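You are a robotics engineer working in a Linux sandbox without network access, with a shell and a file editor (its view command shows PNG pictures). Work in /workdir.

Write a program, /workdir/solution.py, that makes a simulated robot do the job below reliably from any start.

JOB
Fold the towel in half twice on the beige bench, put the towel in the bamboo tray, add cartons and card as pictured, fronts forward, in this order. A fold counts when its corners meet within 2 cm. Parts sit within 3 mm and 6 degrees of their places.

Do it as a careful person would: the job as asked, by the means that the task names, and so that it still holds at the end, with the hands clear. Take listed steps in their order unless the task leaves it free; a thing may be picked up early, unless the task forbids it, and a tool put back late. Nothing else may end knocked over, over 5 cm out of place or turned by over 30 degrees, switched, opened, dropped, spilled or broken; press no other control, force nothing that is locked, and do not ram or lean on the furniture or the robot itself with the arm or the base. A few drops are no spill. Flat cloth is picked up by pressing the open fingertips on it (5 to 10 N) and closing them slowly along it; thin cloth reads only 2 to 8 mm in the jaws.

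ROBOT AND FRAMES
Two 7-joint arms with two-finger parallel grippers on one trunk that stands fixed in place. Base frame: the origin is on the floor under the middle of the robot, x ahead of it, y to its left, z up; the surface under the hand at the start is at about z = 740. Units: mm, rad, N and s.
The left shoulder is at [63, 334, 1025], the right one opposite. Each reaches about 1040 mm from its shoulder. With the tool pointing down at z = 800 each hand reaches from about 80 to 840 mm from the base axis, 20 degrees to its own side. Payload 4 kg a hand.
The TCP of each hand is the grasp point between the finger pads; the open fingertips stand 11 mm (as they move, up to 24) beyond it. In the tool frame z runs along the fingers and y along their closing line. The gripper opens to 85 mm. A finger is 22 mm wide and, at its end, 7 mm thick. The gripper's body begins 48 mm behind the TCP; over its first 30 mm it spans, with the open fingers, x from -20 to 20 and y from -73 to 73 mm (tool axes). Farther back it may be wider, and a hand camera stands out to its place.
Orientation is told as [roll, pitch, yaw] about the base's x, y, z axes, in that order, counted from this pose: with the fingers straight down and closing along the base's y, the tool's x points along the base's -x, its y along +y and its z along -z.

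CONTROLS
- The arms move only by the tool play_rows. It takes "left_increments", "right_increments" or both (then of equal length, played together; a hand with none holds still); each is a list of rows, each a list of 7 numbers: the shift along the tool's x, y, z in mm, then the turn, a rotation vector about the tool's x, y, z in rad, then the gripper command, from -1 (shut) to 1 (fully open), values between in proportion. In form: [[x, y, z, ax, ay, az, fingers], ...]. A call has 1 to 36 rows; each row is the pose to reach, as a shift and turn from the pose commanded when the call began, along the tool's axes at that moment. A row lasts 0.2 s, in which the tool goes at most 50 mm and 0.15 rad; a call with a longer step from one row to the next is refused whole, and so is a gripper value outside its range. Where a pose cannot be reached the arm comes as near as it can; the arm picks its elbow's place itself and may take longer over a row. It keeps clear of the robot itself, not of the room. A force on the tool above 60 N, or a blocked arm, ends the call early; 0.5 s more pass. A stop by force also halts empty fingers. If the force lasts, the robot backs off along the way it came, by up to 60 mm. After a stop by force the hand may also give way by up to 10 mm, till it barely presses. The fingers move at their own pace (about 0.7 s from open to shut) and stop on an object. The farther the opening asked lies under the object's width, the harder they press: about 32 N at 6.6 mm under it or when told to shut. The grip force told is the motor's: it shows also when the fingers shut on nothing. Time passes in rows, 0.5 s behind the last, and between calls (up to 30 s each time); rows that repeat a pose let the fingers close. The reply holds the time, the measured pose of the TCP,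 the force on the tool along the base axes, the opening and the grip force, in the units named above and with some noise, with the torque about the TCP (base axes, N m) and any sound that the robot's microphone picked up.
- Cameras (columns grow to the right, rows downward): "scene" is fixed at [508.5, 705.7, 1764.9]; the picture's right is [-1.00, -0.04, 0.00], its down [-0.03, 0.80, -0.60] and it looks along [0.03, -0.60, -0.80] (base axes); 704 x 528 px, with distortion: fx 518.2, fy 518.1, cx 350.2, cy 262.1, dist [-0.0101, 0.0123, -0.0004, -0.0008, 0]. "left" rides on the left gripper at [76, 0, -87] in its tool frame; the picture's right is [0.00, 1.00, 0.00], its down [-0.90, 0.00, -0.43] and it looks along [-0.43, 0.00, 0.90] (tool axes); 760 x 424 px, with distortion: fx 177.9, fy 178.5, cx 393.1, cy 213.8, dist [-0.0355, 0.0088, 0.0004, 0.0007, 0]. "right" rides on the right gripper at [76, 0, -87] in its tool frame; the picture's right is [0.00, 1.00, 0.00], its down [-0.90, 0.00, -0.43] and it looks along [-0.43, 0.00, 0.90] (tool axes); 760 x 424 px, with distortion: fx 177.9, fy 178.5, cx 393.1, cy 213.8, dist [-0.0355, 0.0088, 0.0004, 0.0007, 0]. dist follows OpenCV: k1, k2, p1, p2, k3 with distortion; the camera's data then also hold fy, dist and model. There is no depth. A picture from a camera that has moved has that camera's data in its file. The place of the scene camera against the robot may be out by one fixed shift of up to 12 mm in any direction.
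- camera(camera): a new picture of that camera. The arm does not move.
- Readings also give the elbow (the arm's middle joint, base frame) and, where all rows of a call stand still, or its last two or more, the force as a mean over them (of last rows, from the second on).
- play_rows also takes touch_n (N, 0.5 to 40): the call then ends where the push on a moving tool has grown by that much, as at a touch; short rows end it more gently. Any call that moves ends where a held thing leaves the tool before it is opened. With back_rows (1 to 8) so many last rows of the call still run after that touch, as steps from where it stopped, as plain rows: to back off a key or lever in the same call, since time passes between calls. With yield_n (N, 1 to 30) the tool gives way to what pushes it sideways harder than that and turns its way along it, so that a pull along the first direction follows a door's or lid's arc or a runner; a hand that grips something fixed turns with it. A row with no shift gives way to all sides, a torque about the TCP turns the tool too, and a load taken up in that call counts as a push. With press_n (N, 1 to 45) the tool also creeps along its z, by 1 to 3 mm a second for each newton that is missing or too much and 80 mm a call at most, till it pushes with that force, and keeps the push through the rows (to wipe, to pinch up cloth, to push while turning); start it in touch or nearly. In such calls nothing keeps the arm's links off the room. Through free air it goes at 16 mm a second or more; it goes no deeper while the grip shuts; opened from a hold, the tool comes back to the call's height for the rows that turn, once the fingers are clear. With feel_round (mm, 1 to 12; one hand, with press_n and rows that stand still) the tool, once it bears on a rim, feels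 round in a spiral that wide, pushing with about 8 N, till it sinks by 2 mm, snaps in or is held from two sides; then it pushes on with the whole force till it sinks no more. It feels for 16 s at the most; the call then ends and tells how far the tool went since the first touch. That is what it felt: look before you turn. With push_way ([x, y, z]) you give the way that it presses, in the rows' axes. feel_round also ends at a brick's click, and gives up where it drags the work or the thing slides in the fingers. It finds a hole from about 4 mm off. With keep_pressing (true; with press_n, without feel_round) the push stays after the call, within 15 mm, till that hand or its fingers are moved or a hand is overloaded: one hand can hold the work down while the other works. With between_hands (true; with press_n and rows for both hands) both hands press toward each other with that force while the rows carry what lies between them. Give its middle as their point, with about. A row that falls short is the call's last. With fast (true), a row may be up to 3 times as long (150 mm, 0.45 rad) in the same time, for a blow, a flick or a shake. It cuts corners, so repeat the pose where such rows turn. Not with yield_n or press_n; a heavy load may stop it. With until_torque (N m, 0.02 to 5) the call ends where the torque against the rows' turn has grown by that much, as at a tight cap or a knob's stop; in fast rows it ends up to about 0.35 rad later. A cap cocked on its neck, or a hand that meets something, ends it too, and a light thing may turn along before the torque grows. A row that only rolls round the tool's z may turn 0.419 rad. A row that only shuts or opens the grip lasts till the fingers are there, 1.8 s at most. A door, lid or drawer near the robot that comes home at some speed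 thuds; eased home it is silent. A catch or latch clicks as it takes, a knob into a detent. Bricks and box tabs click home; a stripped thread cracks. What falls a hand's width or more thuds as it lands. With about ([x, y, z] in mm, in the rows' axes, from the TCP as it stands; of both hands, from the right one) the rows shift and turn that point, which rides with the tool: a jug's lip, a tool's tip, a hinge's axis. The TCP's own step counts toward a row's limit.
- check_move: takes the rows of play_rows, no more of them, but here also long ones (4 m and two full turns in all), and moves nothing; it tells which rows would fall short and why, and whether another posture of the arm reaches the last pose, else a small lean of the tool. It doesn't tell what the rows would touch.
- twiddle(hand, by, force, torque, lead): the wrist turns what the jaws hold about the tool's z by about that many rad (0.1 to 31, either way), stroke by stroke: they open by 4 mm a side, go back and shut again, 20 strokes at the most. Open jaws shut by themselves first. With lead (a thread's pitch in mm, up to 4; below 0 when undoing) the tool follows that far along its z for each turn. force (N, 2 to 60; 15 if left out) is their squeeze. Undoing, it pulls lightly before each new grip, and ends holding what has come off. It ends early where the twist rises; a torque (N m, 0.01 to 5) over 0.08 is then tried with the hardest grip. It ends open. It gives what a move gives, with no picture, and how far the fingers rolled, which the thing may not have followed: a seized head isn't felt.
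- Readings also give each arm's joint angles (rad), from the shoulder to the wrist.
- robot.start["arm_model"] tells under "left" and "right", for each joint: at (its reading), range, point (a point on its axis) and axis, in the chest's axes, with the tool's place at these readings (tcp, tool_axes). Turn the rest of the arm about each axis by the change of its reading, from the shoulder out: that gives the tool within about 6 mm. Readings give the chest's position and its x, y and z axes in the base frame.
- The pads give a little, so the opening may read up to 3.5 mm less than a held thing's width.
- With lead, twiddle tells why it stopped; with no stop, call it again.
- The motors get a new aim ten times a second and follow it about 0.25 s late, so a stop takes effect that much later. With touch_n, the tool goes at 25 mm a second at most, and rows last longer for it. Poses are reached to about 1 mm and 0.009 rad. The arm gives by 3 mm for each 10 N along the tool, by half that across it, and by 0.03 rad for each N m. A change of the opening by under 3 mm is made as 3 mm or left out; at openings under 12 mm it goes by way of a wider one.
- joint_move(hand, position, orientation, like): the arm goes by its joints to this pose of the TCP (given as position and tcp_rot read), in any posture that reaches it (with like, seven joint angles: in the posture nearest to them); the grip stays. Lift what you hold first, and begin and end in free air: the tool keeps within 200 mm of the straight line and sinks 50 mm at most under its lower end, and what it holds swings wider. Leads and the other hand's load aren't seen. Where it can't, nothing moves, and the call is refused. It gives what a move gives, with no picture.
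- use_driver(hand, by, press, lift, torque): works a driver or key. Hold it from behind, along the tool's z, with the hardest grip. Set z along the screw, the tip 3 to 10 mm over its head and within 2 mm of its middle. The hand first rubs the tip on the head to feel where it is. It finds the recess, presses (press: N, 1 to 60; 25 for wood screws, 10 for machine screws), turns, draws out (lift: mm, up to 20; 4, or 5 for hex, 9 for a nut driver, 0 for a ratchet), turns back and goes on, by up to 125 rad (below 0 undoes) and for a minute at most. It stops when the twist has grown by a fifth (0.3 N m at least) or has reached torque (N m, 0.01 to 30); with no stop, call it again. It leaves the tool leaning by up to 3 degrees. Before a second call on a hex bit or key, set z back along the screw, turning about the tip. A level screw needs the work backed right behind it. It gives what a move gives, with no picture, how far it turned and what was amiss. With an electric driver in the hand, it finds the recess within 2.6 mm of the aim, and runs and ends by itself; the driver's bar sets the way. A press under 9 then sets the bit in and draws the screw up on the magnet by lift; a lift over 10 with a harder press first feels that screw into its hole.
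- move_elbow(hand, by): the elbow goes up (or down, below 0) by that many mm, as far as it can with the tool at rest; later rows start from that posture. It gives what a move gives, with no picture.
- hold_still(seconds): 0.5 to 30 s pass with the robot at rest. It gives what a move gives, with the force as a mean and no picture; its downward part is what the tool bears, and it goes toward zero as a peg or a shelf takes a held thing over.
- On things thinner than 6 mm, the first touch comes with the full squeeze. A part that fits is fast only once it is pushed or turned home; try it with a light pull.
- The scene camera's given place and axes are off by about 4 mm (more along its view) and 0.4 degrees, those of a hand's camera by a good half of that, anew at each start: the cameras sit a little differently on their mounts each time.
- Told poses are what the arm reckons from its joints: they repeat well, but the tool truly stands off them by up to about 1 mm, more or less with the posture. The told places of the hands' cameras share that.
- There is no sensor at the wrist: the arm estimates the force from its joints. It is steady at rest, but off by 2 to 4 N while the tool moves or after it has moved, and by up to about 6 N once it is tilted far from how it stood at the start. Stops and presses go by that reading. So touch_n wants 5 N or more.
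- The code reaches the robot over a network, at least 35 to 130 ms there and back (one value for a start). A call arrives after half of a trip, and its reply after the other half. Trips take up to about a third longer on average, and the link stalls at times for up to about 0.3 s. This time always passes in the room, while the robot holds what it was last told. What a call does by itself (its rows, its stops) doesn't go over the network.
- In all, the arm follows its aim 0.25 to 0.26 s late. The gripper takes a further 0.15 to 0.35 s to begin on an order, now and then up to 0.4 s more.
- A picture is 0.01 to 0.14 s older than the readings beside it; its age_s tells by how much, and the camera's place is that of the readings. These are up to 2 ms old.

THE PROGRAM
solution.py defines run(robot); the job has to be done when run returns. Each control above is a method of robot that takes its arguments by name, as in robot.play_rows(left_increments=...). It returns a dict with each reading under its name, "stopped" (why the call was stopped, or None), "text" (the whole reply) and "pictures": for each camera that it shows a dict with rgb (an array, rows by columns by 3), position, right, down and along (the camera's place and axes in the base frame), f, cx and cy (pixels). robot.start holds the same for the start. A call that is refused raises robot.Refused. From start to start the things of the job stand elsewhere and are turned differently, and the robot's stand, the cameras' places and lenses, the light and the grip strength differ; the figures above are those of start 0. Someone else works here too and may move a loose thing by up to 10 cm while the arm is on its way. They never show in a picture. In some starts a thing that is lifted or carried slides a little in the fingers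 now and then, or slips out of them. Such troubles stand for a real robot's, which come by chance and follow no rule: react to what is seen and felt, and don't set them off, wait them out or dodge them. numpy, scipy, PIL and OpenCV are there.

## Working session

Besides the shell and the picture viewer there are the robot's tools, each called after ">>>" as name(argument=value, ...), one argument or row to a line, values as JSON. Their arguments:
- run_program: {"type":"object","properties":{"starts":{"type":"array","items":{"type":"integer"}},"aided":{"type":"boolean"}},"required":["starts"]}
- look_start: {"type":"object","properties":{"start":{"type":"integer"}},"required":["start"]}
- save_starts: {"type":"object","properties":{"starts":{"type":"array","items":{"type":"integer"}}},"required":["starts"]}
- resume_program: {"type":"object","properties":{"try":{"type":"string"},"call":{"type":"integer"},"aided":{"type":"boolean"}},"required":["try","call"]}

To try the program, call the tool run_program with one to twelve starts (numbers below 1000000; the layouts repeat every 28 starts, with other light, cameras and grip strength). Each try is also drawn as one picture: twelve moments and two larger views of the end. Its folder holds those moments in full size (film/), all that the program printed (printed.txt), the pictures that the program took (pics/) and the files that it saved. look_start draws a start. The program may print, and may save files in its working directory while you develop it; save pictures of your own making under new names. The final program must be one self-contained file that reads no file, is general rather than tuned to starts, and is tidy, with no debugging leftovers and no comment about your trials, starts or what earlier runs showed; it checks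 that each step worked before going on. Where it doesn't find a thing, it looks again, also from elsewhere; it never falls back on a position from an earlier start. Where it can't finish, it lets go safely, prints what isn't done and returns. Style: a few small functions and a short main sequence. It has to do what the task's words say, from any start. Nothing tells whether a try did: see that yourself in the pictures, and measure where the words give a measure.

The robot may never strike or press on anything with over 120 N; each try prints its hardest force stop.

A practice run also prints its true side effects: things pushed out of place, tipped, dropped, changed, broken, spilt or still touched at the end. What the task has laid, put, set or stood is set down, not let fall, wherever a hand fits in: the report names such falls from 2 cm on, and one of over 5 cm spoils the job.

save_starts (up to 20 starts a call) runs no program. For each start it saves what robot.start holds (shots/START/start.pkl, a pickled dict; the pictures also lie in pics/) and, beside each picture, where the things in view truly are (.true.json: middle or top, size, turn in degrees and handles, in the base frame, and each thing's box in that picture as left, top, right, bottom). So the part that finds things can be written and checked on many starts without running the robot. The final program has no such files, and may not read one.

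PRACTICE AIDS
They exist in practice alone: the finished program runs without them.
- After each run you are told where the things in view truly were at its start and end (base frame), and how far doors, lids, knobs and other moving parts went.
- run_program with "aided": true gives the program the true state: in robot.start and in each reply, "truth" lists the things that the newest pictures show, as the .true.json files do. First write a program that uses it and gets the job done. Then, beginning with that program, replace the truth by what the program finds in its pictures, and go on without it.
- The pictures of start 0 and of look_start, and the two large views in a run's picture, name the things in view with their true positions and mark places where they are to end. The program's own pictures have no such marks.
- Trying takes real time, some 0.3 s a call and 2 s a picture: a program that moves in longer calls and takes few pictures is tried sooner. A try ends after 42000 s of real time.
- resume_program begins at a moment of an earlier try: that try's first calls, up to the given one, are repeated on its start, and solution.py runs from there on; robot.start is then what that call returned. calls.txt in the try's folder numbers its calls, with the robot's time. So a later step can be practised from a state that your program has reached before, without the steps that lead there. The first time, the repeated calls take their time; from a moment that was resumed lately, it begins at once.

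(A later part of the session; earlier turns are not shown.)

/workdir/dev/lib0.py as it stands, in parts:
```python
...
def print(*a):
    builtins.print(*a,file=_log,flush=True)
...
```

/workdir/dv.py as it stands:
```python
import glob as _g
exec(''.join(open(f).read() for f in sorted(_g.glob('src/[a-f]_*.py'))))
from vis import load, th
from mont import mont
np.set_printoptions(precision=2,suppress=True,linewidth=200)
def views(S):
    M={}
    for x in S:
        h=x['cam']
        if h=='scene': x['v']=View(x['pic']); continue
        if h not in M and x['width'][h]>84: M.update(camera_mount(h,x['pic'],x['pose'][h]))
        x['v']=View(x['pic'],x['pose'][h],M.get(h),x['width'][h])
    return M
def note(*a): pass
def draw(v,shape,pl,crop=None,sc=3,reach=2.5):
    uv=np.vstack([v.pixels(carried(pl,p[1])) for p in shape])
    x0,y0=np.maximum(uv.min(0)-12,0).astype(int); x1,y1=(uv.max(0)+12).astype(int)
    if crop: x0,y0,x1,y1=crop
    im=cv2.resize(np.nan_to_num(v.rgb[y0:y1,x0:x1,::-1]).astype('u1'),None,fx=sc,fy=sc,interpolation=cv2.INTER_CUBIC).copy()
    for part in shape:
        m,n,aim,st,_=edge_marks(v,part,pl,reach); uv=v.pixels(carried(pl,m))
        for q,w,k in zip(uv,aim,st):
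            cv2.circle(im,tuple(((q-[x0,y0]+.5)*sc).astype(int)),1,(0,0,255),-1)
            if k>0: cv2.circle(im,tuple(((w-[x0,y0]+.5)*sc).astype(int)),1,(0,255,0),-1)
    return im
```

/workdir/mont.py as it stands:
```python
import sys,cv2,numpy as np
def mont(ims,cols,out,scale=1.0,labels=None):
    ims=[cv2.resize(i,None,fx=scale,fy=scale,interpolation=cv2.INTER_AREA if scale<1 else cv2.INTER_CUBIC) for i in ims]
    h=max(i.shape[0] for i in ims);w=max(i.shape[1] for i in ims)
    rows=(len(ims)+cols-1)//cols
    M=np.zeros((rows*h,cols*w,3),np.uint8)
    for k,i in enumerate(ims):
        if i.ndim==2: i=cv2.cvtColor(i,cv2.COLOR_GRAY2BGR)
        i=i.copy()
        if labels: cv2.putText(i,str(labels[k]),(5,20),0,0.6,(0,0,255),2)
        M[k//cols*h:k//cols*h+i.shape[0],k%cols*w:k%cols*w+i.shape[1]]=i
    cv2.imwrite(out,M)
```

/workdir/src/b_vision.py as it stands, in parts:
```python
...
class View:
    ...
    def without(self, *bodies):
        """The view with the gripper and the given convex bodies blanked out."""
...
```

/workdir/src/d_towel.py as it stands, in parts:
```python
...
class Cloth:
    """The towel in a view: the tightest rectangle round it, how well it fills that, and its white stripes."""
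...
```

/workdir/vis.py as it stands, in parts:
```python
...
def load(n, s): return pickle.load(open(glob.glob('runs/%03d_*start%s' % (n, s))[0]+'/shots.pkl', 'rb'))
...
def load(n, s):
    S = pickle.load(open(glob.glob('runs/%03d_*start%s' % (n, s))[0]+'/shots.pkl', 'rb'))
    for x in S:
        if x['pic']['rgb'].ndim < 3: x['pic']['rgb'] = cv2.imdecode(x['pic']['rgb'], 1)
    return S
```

View /workdir/v/m.png

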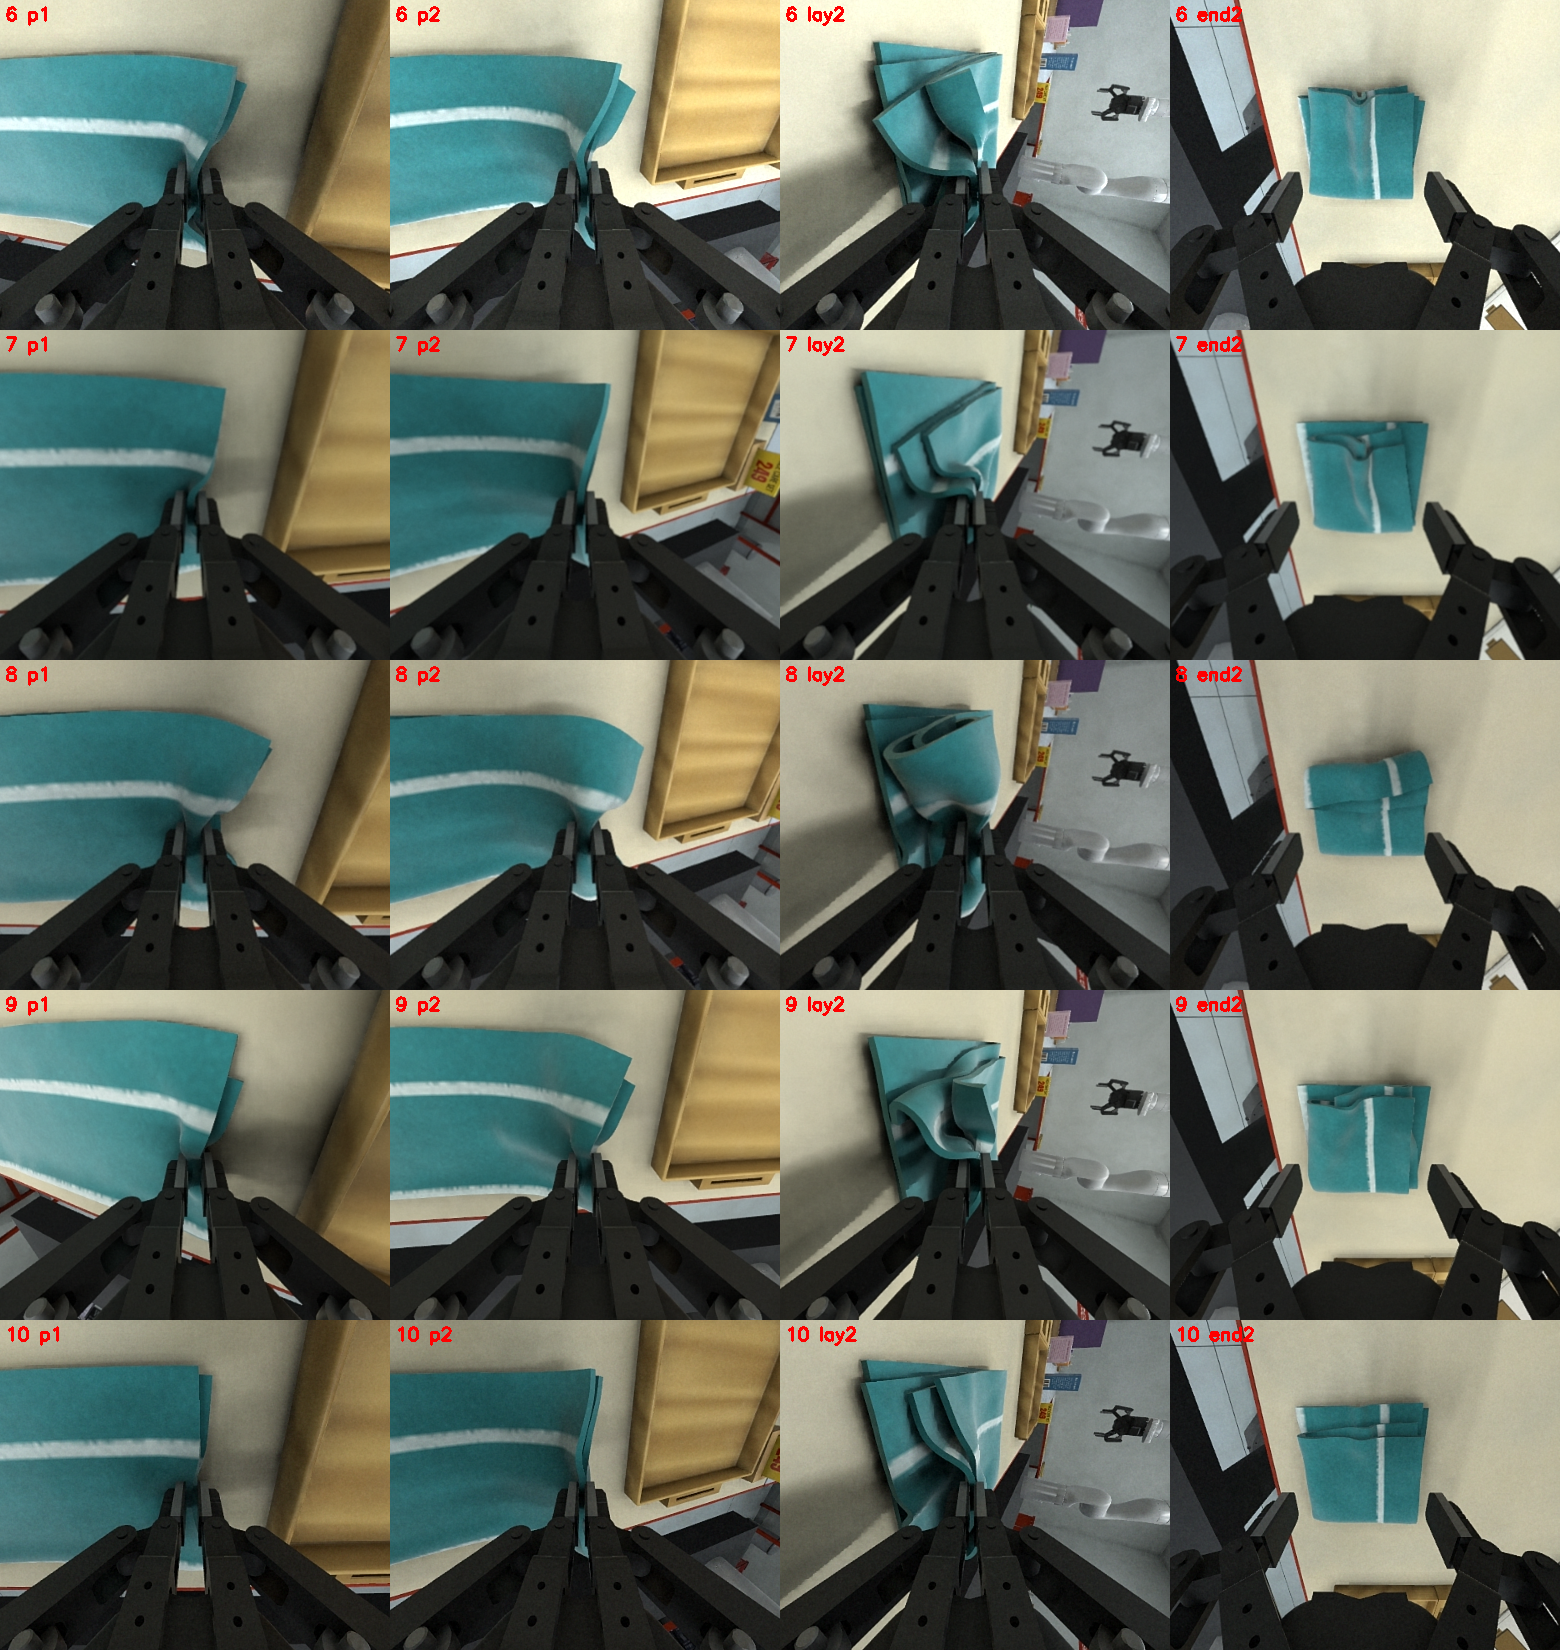

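```bash
cd /workdir && grep -E 'cloth|pic|\] l' runs/019_start14/log.txt | cut -c1-120 | tail -8; cat > t_d.py <<'E'
exec(open('dv.py').read())
ims=[]
for s in (14,15):
    S=load(19,s); views(S)
    for x in [k for k in S if k['cam']=='left'][::3]:
        c=Cloth(x['v'],5); print(c.place[:2,3],c.size,c.whole,x['pose']['left'])
        im=np.nan_to_num(x['v'].without().rgb)[...,::-1].astype('u1').copy(); ims.append(im)
mont(ims,2,'v/m.png',0.8)
E
python3 t_d.py
```

```text
  [14] l [701,332,1041,90,-22,0] e=[0.2,0.1,0.5,-0.1,-0.1,-0.1] F=[2.6,-0.1,1.4] w=85.2 ff=0.1 q7=1.6 q3=-0.2 []  
  pic 3 left view:find_towel
  [15] l [695,335,1050,90,-22,0] e=[-0.7,0.4,-0.7,0.2,-0.0,0.0] F=[2.5,1.1,1.2] w=85.2 ff=0.0 q7=1.6 q3=-0.2 []  
  pic 4 left view:find_towel
  [17] l [696,334,1050,90,-22,0] e=[0.8,-0.2,0.3,0.0,-0.0,0.1] F=[2.5,1.4,1.2] w=85.2 ff=0.0 q7=1.6 q3=-0.2 []  
  pic 5 left view:find_towel
  [18] l [695,333,1051,90,-22,0] e=[-0.7,-0.4,0.4,0.0,-0.0,0.1] F=[2.4,1.8,1.8] w=85.2 ff=0.1 q7=1.6 q3=-0.2 []  
  pic 6 left view:find_towel
[747.21 220.  ] [324.81 321.43] False [ 694.    327.6  1009.5    90.01  -22.12    0.27   85.  ]
[747.   219.15] [323.97 322.08] False [ 696.2   334.1  1050.5    90.05  -22.      0.09   85.  ]
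[679.97 181.75] [323.19 319.02] False [ 697.3   278.8  1008.1    89.98  -21.6     0.17   85.  ]
[678.8  183.51] [323.58 320.52] False [ 678.8   308.1  1050.2    89.99  -22.29    0.11   85.  ]
```

View /workdir/v/m.png

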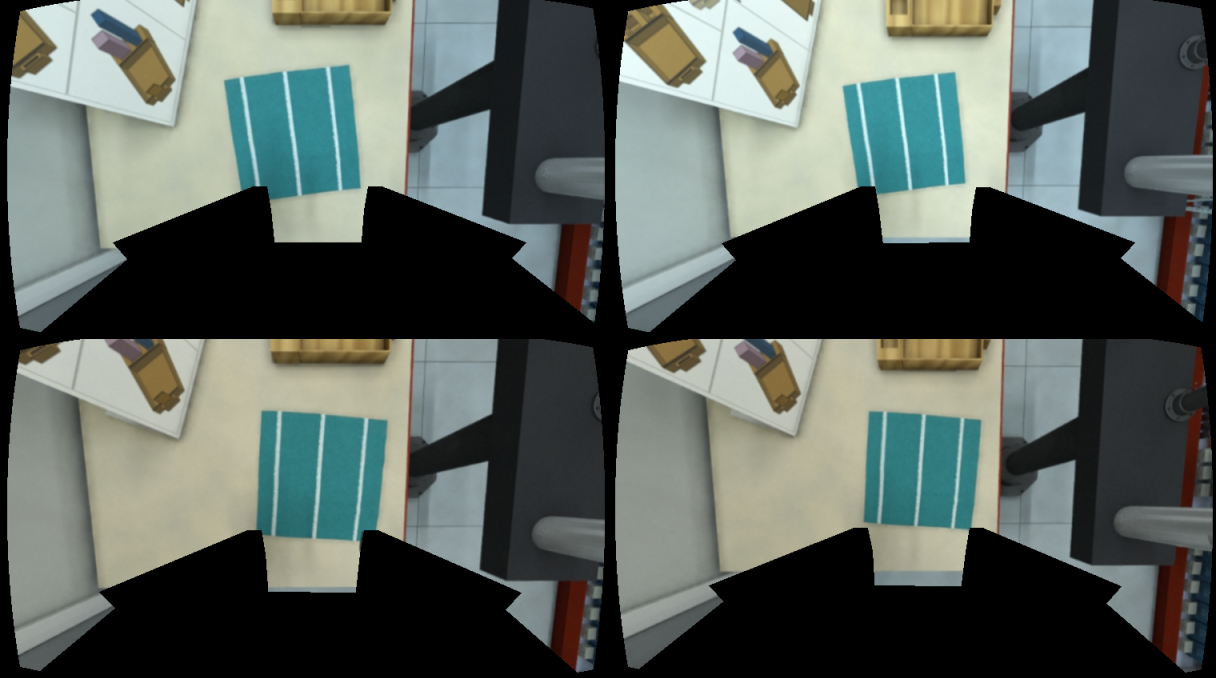

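```bash
cd /workdir && ls && ls src dev && cat build.sh && cat src/a_motion.py
```

```text
__pycache__
build.sh
dev
dv.py
logs.sh
mont.py
ms.py
order.sh
pics
runs
shots
show.py
solution.py
src
start0
t_a.py
t_b.py
t_c.py
t_d.py
v
vis.py
dev:
d_towel_v1.py
d_towel_v2.py
e1.py
e10.py
e2.py
e3.py
e4.py
e5.py
e6.py
e7.py
e8.py
e9.py
f1.py
f2.py
g1.py
g2.py
g3.py
lib0.py

src:
a_motion.py
b_vision.py
c_things.py
d_towel.py
dbg.py
e_items.py
#!/bin/bash
cat src/[a-f]_*.py src/dbg.py dev/$1.py > solution.py; rm -f /tmp/variant_*; python3 -m pyflakes solution.py 2>/dev/null; python3 -c "import ast;ast.parse(open('solution.py').read())"
"""Fold a towel twice, lay it in the tray, then stand two cartons and a price card in the tray."""
import copy

import cv2
import numpy as np
from scipy.spatial.transform import Rotation

X, Y, Z = np.eye(3)
BENCH = 740.0
CLEAR = 915.0
SHOULDER = {'left': np.array([63.0, 334.0, 1025.0]), 'right': np.array([63.0, -334.0, 1025.0])}
SIDE = {'left': 1, 'right': -1}
WRIST_BACK = 310.0
FULL_REACH = 728.0
FINGERS_DOWN = np.diag([-1.0, 1.0, -1.0])


class Trouble(Exception):
    """A step that did not work."""


# ---------------------------------------------------------------- moving the arms
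# A pose is [x, y, z, yaw, lean about base x, lean about base y, opening], in mm and degrees.
# A place is a 4 x 4 matrix.

def at(point, z):
    return np.array([point[0], point[1], z], float)


def heading(yaw):
    return np.array([np.cos(np.radians(yaw)), np.sin(np.radians(yaw)), 0.0])


def turned(degrees):
    return Rotation.from_rotvec(degrees, degrees=True).as_matrix()


def nearest_turn(angle, to, period=360.0):
    return angle - period * np.round((angle - to) / period)


def axes_of(pose):
    return turned([pose[4], pose[5], 0]) @ turned(Z * pose[3]) @ FINGERS_DOWN


def pose_of(point, yaw, opening, lean=(0, 0), tip=(0, 0, 0)):
    """The pose that puts the tool's point `tip` at `point`."""
    pose = np.array([*point, yaw, lean[0], lean[1], opening], float)
    pose[:3] -= axes_of(pose) @ tip
    return pose


def changed(pose, by=(0, 0, 0), z=None, opening=None):
    pose = np.array(pose, float)
    pose[:3] += by
    pose[2] = pose[2] if z is None else z
    pose[6] = pose[6] if opening is None else opening
    return pose


def place_of(point, yaw=0.0, axes=None):
    place = np.eye(4)
    place[:3, :3] = turned(Z * yaw) if axes is None else axes
    place[:3, 3] = point
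    return place


def carried(place, points):
    return np.asarray(points, float) @ place[:3, :3].T + place[:3, 3]


def yaw_of(place):
    return np.degrees(np.arctan2(place[1, 0], place[0, 0]))


def tool_place(pose):
    return place_of(pose[:3], axes=axes_of(pose))


def tool_pose(hand, place, opening, last_joint=0.0):
    """The pose for a place of the tool, its yaw wound as that angle of the last joint has it."""
    axes = place[:3, :3] @ FINGERS_DOWN
    normal = np.cross(Z, axes[:, 2])
    lean = normal / max(np.linalg.norm(normal), 1e-9) * np.degrees(np.arctan2(np.linalg.norm(normal), axes[2, 2]))
    outward = place[:3, 3] - SHOULDER[hand]
    wound = np.degrees(np.arctan2(outward[1], outward[0]) + SIDE[hand] * (np.pi - last_joint))
    return np.array([*place[:3, 3], nearest_turn(yaw_of(turned(-lean) @ axes), wound), lean[0], lean[1], opening])


def to_wrist(hand, pose):
    return pose[:3] - WRIST_BACK * axes_of(pose)[:, 2] - SHOULDER[hand]


def stretch(hand, poses):
    return max(np.linalg.norm(to_wrist(hand, pose)) for pose in poses)


def within_reach(hand, pose, reach=FULL_REACH):
    """The pose, drawn level toward the shoulder as far as the arm's length asks."""
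    wrist = to_wrist(hand, pose)
    spare = np.sqrt(reach ** 2 - wrist[2] ** 2) / np.linalg.norm(wrist[:2])
    return changed(pose, by=at(wrist, 0) * min(0.0, spare - 1))


class Arms:
    """Moves the hands through lists of poses and keeps the newest readings."""

    def __init__(self, robot):
        self.robot, self.reading = robot, dict(robot.start)
        self.opening = {hand: 85.0 for hand in SIDE}
        self.mount = {}

    def pose(self, hand):
        axes = Rotation.from_euler('xyz', self.reading[hand + '_tcp_rot']).as_matrix() @ FINGERS_DOWN
        place = place_of(self.reading[hand + '_position'], axes=axes)
        return tool_pose(hand, place, self.opening[hand], self.reading[hand + '_joint angles'][6])

    def width(self, hand):
        return self.reading[hand + '_gripper_width']

    def play(self, paths, step=45.0, **options):
        """Takes each hand through its poses; returns why the move ended early, or None."""
        rows = {hand: [self.pose(hand)] for hand in paths}
        for leg in zip(*paths.values()):
            spans = [goal - rows[hand][-1] for hand, goal in zip(paths, leg)]
            count = max(max(np.linalg.norm(s[:3]) / step, np.linalg.norm(s[3:6]) / 7.0, 1) for s in spans)
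            for hand, goal in zip(paths, leg):
                rows[hand] += list(np.linspace(rows[hand][-1], goal, int(np.ceil(count)) + 1)[1:])
        for first in range(1, len(rows[hand]), 36):
            part = {hand: [within_reach(hand, pose) for pose in path[first:first + 36]] for hand, path in rows.items()}
            try:
                self.reading.update(self.robot.play_rows(
                    **{hand + '_increments': self._increments(hand, path) for hand, path in part.items()}, **options))
            except self.robot.Refused as refusal:
                return str(refusal)
            self.opening.update({hand: path[-1][6] for hand, path in part.items()})
            if self.reading['stopped']:
                return self.reading['stopped']
            if 'press_n' not in options and any(np.abs(self.pose(hand) - path[-1]).max() > 20 for hand, path in part.items()):
                return 'a pose was not reached'
        return None

    def _increments(self, hand, path):
        now = self.pose(hand)
        back = axes_of(now).T
        return [[*(back @ (pose[:3] - now[:3])).tolist(), *Rotation.from_matrix(back @ axes_of(pose)).as_rotvec().tolist(),
                 float(np.clip(pose[6] / 42.5 - 1, -1, 1))] for pose in path]

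    def both(self, paths, **options):
        why = self.play(paths, **options)
        if why:
            raise Trouble(why)

    def move(self, hand, *poses, **options):
        self.both({hand: poses}, **options)

    def feel(self, hand, pose):
        """Moves slowly toward the pose, till the tool touches something; tells whether it did."""
        return self.play({hand: [pose]}, step=5, touch_n=6) is not None

    def grip(self, hand, opening):
        self.move(hand, changed(self.pose(hand), opening=opening))

    def travel(self, hand, pose):
        """Takes an empty hand up, over everything on the bench, and down to the pose."""
        now = self.pose(hand)
        self.move(hand, changed(now, z=max(now[2], CLEAR)), changed(pose, z=max(pose[2], CLEAR)), pose)

    def picture(self, camera):
        return self.robot.camera(camera=camera)['pictures'][camera]

    def view(self, hand):
        picture, pose = self.picture(hand), self.pose(hand)
        if hand not in self.mount and self.width(hand) > 84:
            self.mount.update(camera_mount(hand, picture, pose))
        return View(picture, pose, self.mount.get(hand), self.width(hand))
```

```bash
cd /workdir && cat src/d_towel.py && cat dev/g3.py && cat src/dbg.py
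```

```text
# ---------------------------------------------------------------- finding the towel
# The towel's origin is its middle on the bench, x the way that runs most nearly ahead.

TOWEL = np.array([317.0, 314.0])
FLAT = [('teal', block(*np.outer(TOWEL, (-0.5, 0.5)), (0, 5)), True)]


def largest(mask):
    """The mask's largest patch, filled in."""
    contours = cv2.findContours(mask.astype(np.uint8), cv2.RETR_EXTERNAL, cv2.CHAIN_APPROX_NONE)[0]
    return cv2.drawContours(np.zeros(mask.shape, np.uint8), sorted(contours, key=cv2.contourArea)[-1:], -1, 1, cv2.FILLED)


def grown(mask, pixels):
    return cv2.dilate(mask, cv2.getStructuringElement(cv2.MORPH_ELLIPSE, (2 * pixels + 1,) * 2))


class Cloth:
    """The towel in a view: the tightest rectangle round it, how well it fills that, and its white stripes."""

    def __init__(self, view, height):
        points = grid(place_of(Z * (BENCH + height)), np.arange(150, 1100, 1.5), np.arange(-550, 750, 1.5))
        rgb = view.flat(view.without().rgb, points)
        near = largest(grown((view.flat(view.colour('teal'), points) > 0.5).astype(np.uint8), 9))
        if near.sum() < 3000:
            raise Trouble('the towel is not in view')
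        red, _, blue = cv2.split(rgb / np.nanmedian(rgb[grown(near, 6) > near], axis=0))
        mask = largest((blue - red > 0.19) & (near > 0))
        self.points, self.white = points[mask > 0], points[(mask > 0) & (red > 0.65)]
        self.whole = not np.isnan(red[grown(mask, 3) > 0]).any()
        middle, size, angle = cv2.minAreaRect(self.points[:, :2].astype(np.float32))
        self.place = place_of(at(middle, BENCH), nearest_turn(angle, 0, 90))
        self.size = np.ptp(carried(np.linalg.inv(self.place), self.points), axis=0)[:2] + 1
        self.fill = len(self.points) * 1.5 ** 2 / self.size.prod()


# ---------------------------------------------------------------- folding the towel and laying it in the tray

PARKED = {'left': pose_of([400, 540, 1020], 90, 85), 'right': pose_of([340, -540, 1020], -90, 85)}


def touching(hand, place, point, yaw, lean, opening, edge=0.0):
    """The pose with the fingertips, or their `edge` along tool x, at a point of the place; all in that place's axes."""
    axes = turned(Y * lean[1]) @ turned(X * lean[0]) @ turned(Z * yaw) @ FINGERS_DOWN
    return tool_pose(hand, place @ place_of(point - axes @ [edge, 0, 23.5 - opening ** 2 / 580], axes=axes), opening)


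def pressing(arms, paths, force):
    down = np.mean([-axes_of(arms.pose(hand))[2] for hand in paths], axis=0)
    arms.both(paths, press_n=force, push_way=down.tolist(), step=10)


def press_on(arms, poses, force):
    arms.both({hand: [pose] for hand, pose in poses.items()})
    for _ in range(3):
        pressing(arms, {hand: [arms.pose(hand)] * 5 for hand in poses}, force)
        if all(arms.reading[hand + '_ft_force'][2] > 0.7 * force for hand in poses):
            return


def pinch(arms, poses, force):
    """Presses the open fingertips on the cloth and closes them along it; returns the thinnest hold."""
    press_on(arms, poses, force)
    wide = max(pose[6] for pose in poses.values())
    openings = [*np.linspace(wide, 14, int(np.ceil((wide - 14) / 9)) + 1)[1:], 0, 0]
    pressing(arms, {hand: [changed(arms.pose(hand), opening=opening) for opening in openings] for hand in poses}, force)
    return min(arms.width(hand) for hand in poses)


def find_towel(arms, point, height, above):
    """The towel, seen whole from right above by the left hand."""
    for _ in range(5):
        pose = touching('left', place_of(at(point, BENCH)), np.array([0, 0.4 * above, above]), 90, (-22, 0), 85)
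        arms.travel('left', within_reach('left', pose, 715))
        view = arms.view('left')
        cloth = Cloth(view, height)
        if cloth.whole:
            return cloth, view
        point, above = cloth.place[:2, 3], min(above + 30, 300)
    raise Trouble('the towel was not seen whole')


def slide_towel(arms, towel, goal):
    """Draws the flat towel to the goal under the left hand's fingertips."""
    way = at(goal, BENCH) - towel[:3, 3]
    yaw = nearest_turn(np.degrees(np.arctan2(way[1], way[0])), 30, 180)
    start = pose_of(towel[:3, 3] + way * 120 / np.linalg.norm(way) + Z * 27, yaw, 60)
    arms.travel('left', changed(start, by=Z * 60))
    press_on(arms, {'left': start}, 6)
    pressing(arms, {'left': [changed(arms.pose('left'), by=way)]}, 6)
    arms.move('left', changed(arms.pose('left'), z=CLEAR))


def on_middle_line(place, *steps):
    """Both hands' paths near their own side edges of the towel, leaning outward."""
    def pose(hand, ahead, height, opening, forward=0.0):
        return touching(hand, place, np.array([ahead, 132 * SIDE[hand], height]), 90 * SIDE[hand], (-22 * SIDE[hand], -forward), opening, -11)

    return {hand: [pose(hand, *step) for step in steps] for hand in SIDE}


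def flat_towel(view, place):
    return fit([view.without()], [('teal', block(*np.outer(TOWEL, (-0.5, 0.5)), (0, 5)), True)], place, (10, 10, 0.1, 0, 0, 3))


def fold_once(arms, towel, strip):
    """Lifts the towel by its middle line with both hands and lays it down doubled, the crease toward the robot."""
    arms.both(on_middle_line(towel, (0, 150, 85)))
    seen, share = fit([arms.view(hand).without() for hand in SIDE], FLAT, towel, (10, 10, 0.1, 0, 0, 3))
    note('seen', seen[:2, 3], '%.1f %.2f' % (yaw_of(seen), share))
    if share < 0.45 or np.linalg.norm(seen[:3, 3] - towel[:3, 3]) > 12:
        raise Trouble('the towel is no longer where it was')
    if pinch(arms, {hand: path[0] for hand, path in on_middle_line(seen, (P['m'], 9, 32)).items()}, 7) < 2:
        raise Trouble('the towel was not pinched up')
    lift, swing = on_middle_line(seen, (0, 184, 0)), on_middle_line(strip, (260, 174, 0, 28))
    arms.both({hand: lift[hand] + swing[hand] for hand in SIDE}, step=35)
    arms.both(on_middle_line(strip, (210, 151, 0, 28), (160, 141, 0, 28), (125, 127, 0, 22), (90, 105, 0, 17), (-40, 16, 0, 10)), step=17)
    arms.both(on_middle_line(strip, (-40, 17, 30, 10), (-44, 38, 30), (-19, 38, 30), (-19, 18, 30), (-49, P['sk'] + 1, 30), (-69, P['sk'], 30), (-69, 32, 30)), step=14)
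    arms.both({hand: [changed(arms.pose(hand), z=CLEAR)] for hand in SIDE})


def fold_again(arms, strip, length):
    """With the left hand, turns the strip's right end over onto its left end."""
    def on_strip(along, height, lean, opening=0):
        return touching('left', strip, np.array([P['off'] + 2 * (lean < -51), along - length / 2, height]), 270, (lean, 0), opening, -11)

    arms.travel('left', on_strip(10, 110, 42, 45))
    if pinch(arms, {'left': on_strip(10, 14, 42, 45)}, 10) < 5:
        raise Trouble('both layers of the towel were not pinched up')
    radius = length / 2 - 22
    arc = [on_strip(10 + radius * (1 - np.cos(t)), 8 + radius * np.sin(t), max(42 - 67 * t, -52))
           for t in [*np.linspace(0.08, 1.4, 16), *np.linspace(1.52, 2.5, 9)]]
    arms.move('left', *arc[:8], step=15); arms.picture('right', 'arc1')
    arms.move('left', *arc[8:16], step=15); arms.picture('right', 'arc2')
    arms.move('left', *arc[16:], on_strip(length - 50, 55, -52), step=15); arms.picture('right', 'arc3')
    arms.grip('left', 50)
    arms.move('left', on_strip(length - 15, 70, -52, 50), on_strip(length + 10, 155, -52, 50), step=20)


def lay_in_tray(arms, stack, tray):
    """With the right hand, takes the folded towel near its last crease and trails it into the tray."""
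    def at_point(place, point, yaw, opening=0):
        return touching('right', place, np.array(point, float), yaw, lean * heading(yaw + 90 + 180 * (P['mode'] == 2)), opening)

    if P['mode'] == 2:
        spot, yaw = (0, P['q'] - 80), -180
        way = [((0, 170, 72), yaw), ((0, spot[1] + 40, 72), yaw)]
    else:
        spot, yaw = (P['q'] / 2 ** .5 - 78,) * 2, -135
        way = [((-10, 160, 75), -100), ((0, 90, 75), -95), ((0, 20, 75), -110), ((spot[0] + 21, spot[1] + 21, 75), -135)]
    for lean in range(0, 30, 3):
        if stretch('right', [at_point(stack, (*spot, z), yaw) for z in (20, 100)]) < 722:
            break
    note('lean', lean)
    arms.travel('right', at_point(stack, (*spot, 100), yaw, P['W']))
    if pinch(arms, {'right': at_point(stack, (*spot, 28), yaw, P['W'])}, P['F']) < 2:
        raise Trouble('not all layers of the towel were pinched up')
    arms.picture('left', 'pinch3'); corners_now('pinch3')
    low = arms.pose('right')[2] - BENCH - 23.5
    arms.move('right', changed(arms.pose('right'), z=805), *[at_point(tray, point, yaw) for point, yaw in way], step=15)
    arms.picture('left', 'over'); corners_now('over')
    arms.move('right', at_point(tray, (*spot, low + 8), yaw), step=15)
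    pressing(arms, {'right': [arms.pose('right')] * 4}, 4)
    pressing(arms, {'right': [changed(arms.pose('right'), opening=opening) for opening in (30, 45, 70)]}, 4)
    arms.move('right', changed(arms.pose('right'), z=CLEAR), step=30)
traced('pinch')
def show(c): log('cloth', c.place[:2,3], '%.1f'%yaw_of(c.place), c.size, '%.2f'%c.fill, c.whole); return c
def run(robot):
    V=variant(12); log('variant', V); a = Arms(robot); P.clear()
    P['m']=3; P['sk']=12; P['off']=[0,15,25,35][V%4]
    P['mode'],P['q'],P['W'],P['F']=[(2,50,70,10),(2,40,55,10),(2,60,85,10),(1,40,85,10),(1,55,70,10),(2,50,70,15)][V//2]
    log('# par',P)
    try:
        a.move('left',PARKED['left'])
        tray,_ = find_tray(a)
        home=tray[:2,3]+[40,350]; spot=tray[:2,3]+[70,370]
        for _ in range(3):
            c,v=find_towel(a,spot,5,260); show(c)
            towel,share=flat_towel(v,c.place); log('towel',towel[:2,3],'%.1f %.2f'%(yaw_of(towel),share),TRUTH['towel']['centre'])
            far=max(stretch(h,p) for h,p in on_middle_line(towel,(0,9,32),(0,184,0)).items())
            if far<720: break
            log('# slide',far,home); slide_towel(a,towel,home); spot=home
        xs=np.clip(tray[0,3]-60,415,560); y0=max(tray[1,3]+146,16,554-np.sqrt(705**2-(xs+30-63)**2)); strip=place_of([xs,y0+157,BENCH])
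        fold_once(a,towel,strip)
        a.both({'right':[pose_of([xs-120,y0-380,935],-90,85,(35,0))],'left':[changed(a.pose('left'))]})
        c,_=find_towel(a,strip[:2,3],8,170); show(c); corners_now('fold1')
        fold_again(a,c.place,c.size[1]-4)
        c,_=find_towel(a,strip[:2,3]+[0,75],15,150); show(c); corners_now('fold2')
        a.move('left',pose_of([xs,max(y0+380,420),960],90,85,(-40,0)))
        lay_in_tray(a,c.place,tray)
        t0=tray; tray,v=find_tray(a,tray); c=show(Cloth(v,20)); corners_now('tray'); log('# in tray',carried(np.linalg.inv(tray),c.place[:3,3])[:2],'%.1f'%(yaw_of(c.place)-yaw_of(tray)),'moved',(tray-t0)[:2,3])
    except Trouble as t: print('NOT DONE', t); log('! NOT DONE',t)
    finally: save()


# ---- development overlay
import os, pickle, time, builtins
np.set_printoptions(precision=1, suppress=True, linewidth=220)
_log = open('log.txt', 'w'); _shots = []
def log(*a): builtins.print(*a, file=_log, flush=True)
def variant(n):
    for k in range(n):
        try:
            os.close(os.open('/tmp/variant_%d' % k, os.O_CREAT | os.O_EXCL)); return k
        except FileExistsError: pass
    return 0
def thing(T, name, key='centre'):
    T = T['truth'] if isinstance(T, dict) and 'truth' in T else T
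    T = T.get('things', []) if isinstance(T, dict) else (T or [])
    return next((t for t in T if t['name'] == name and key in t), None)
_play, _TAG, TRUTH = Arms.play, [''], {}
def note_truth(r):
    T = r.get('truth'); T = T.get('things', []) if isinstance(T, dict) else (T or [])
    for t in T: TRUTH[t['name'] + ('' if 'centre' in t else ' top')] = t
def _dplay(self, paths, step=45.0, **o):
    r = _play(self, paths, step, **o); L = self.reading; note_truth(L)
    extra = [l[:200] for l in L['text'].split('\n') if not l.startswith(('left_', 'right_', 'chest', 'clock')) and 'joints allow' not in l]
    log('  [%.0f]' % L['clock'], ' | '.join('%s %s e=%s F=%s w=%s ff=%s q7=%.1f q3=%.1f' % (h[0], np.round(self.pose(h)[:6]).astype(int).tolist(), np.round((self.pose(h) - paths[h][-1])[:6], 1).tolist(), L[h + '_ft_force'], L[h + '_gripper_width'], L[h + '_finger_force'], L[h + '_joint angles'][6], L[h + '_joint angles'][2]) for h in paths).replace(', ', ','), list(o), r or '', 'NOTE %s' % extra if extra else '')
    return r
def _dpicture(self, camera, tag=None):
    import sys
    r = self.robot.camera(camera=camera); note_truth(r); pic = r['pictures'][camera]
    tag = tag or sys._getframe(1).f_code.co_name + ':' + sys._getframe(2).f_code.co_name
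    log('  pic', len(_shots), camera, tag)
    _shots.append(dict(tag=tag, cam=camera, pic=pic, truth=r.get('truth'), pose={h: self.pose(h) for h in SIDE}, width={h: self.width(h) for h in SIDE}))
    return pic
Arms.play, Arms.picture = _dplay, _dpicture
def save():
    out = []
    for s in _shots:
        s = dict(s); s['pic'] = dict(s['pic']); s['pic']['rgb'] = cv2.imencode('.png', s['pic']['rgb'])[1]; out.append(s)
    pickle.dump(out, open('shots.pkl', 'wb'))
def note(*a): log('#', *a)
def traced(*names):
    def fmt(v):
        if isinstance(v, np.ndarray) and v.shape == (4, 4): return '<%.1f,%.1f,%.1f|%.1f>' % (*v[:3, 3], yaw_of(v))
        if isinstance(v, Item): return v.colour
        if isinstance(v, (tuple, list)): return '(' + ','.join(fmt(k) for k in v[:6]) + ')'
        if isinstance(v, (View, Arms)): return ''
        if isinstance(v, (float, np.floating)): return '%.2f' % v
        if isinstance(v, np.ndarray): return str(np.round(v, 2).tolist()).replace(', ', ',')[:200]
        return str(v)[:200]
    for n in names:
        def wrap(f, n=n):
            def g(*a, **k):
                try: r = f(*a, **k)
                except Trouble as t: log('!', n, str(t)[:150]); raise
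                log('>', n, *[fmt(x) for x in a if isinstance(x, (Item, str))], '=', fmt(r)); return r
            return g
        if n in globals(): globals()[n] = wrap(globals()[n])
P = dict(m=2, dx=2, back=50, lean=0)
def corners_now(tag, ref=None):
    T = TRUTH.get('towel')
    if not T or 'own_corners' not in T: log('GAP', tag, 'unknown'); return None
    O = np.array(T['own_corners'], float)
    if tag == 'fold1':
        log('GAP1 top-bottom right', (O[2] - O[1]).astype(int).tolist(), 'left', (O[3] - O[0]).astype(int).tolist(), 'at', O[0].astype(int).tolist(), 'top', T['top_z'])
    else:
        log('GAP', tag, '%.0f' % max(np.linalg.norm(p[:2] - q[:2]) for p in O for q in O), 'rel', (O - [*O[0, :2], 740]).astype(int).tolist(), 'top', T['top_z'])
    return O
```

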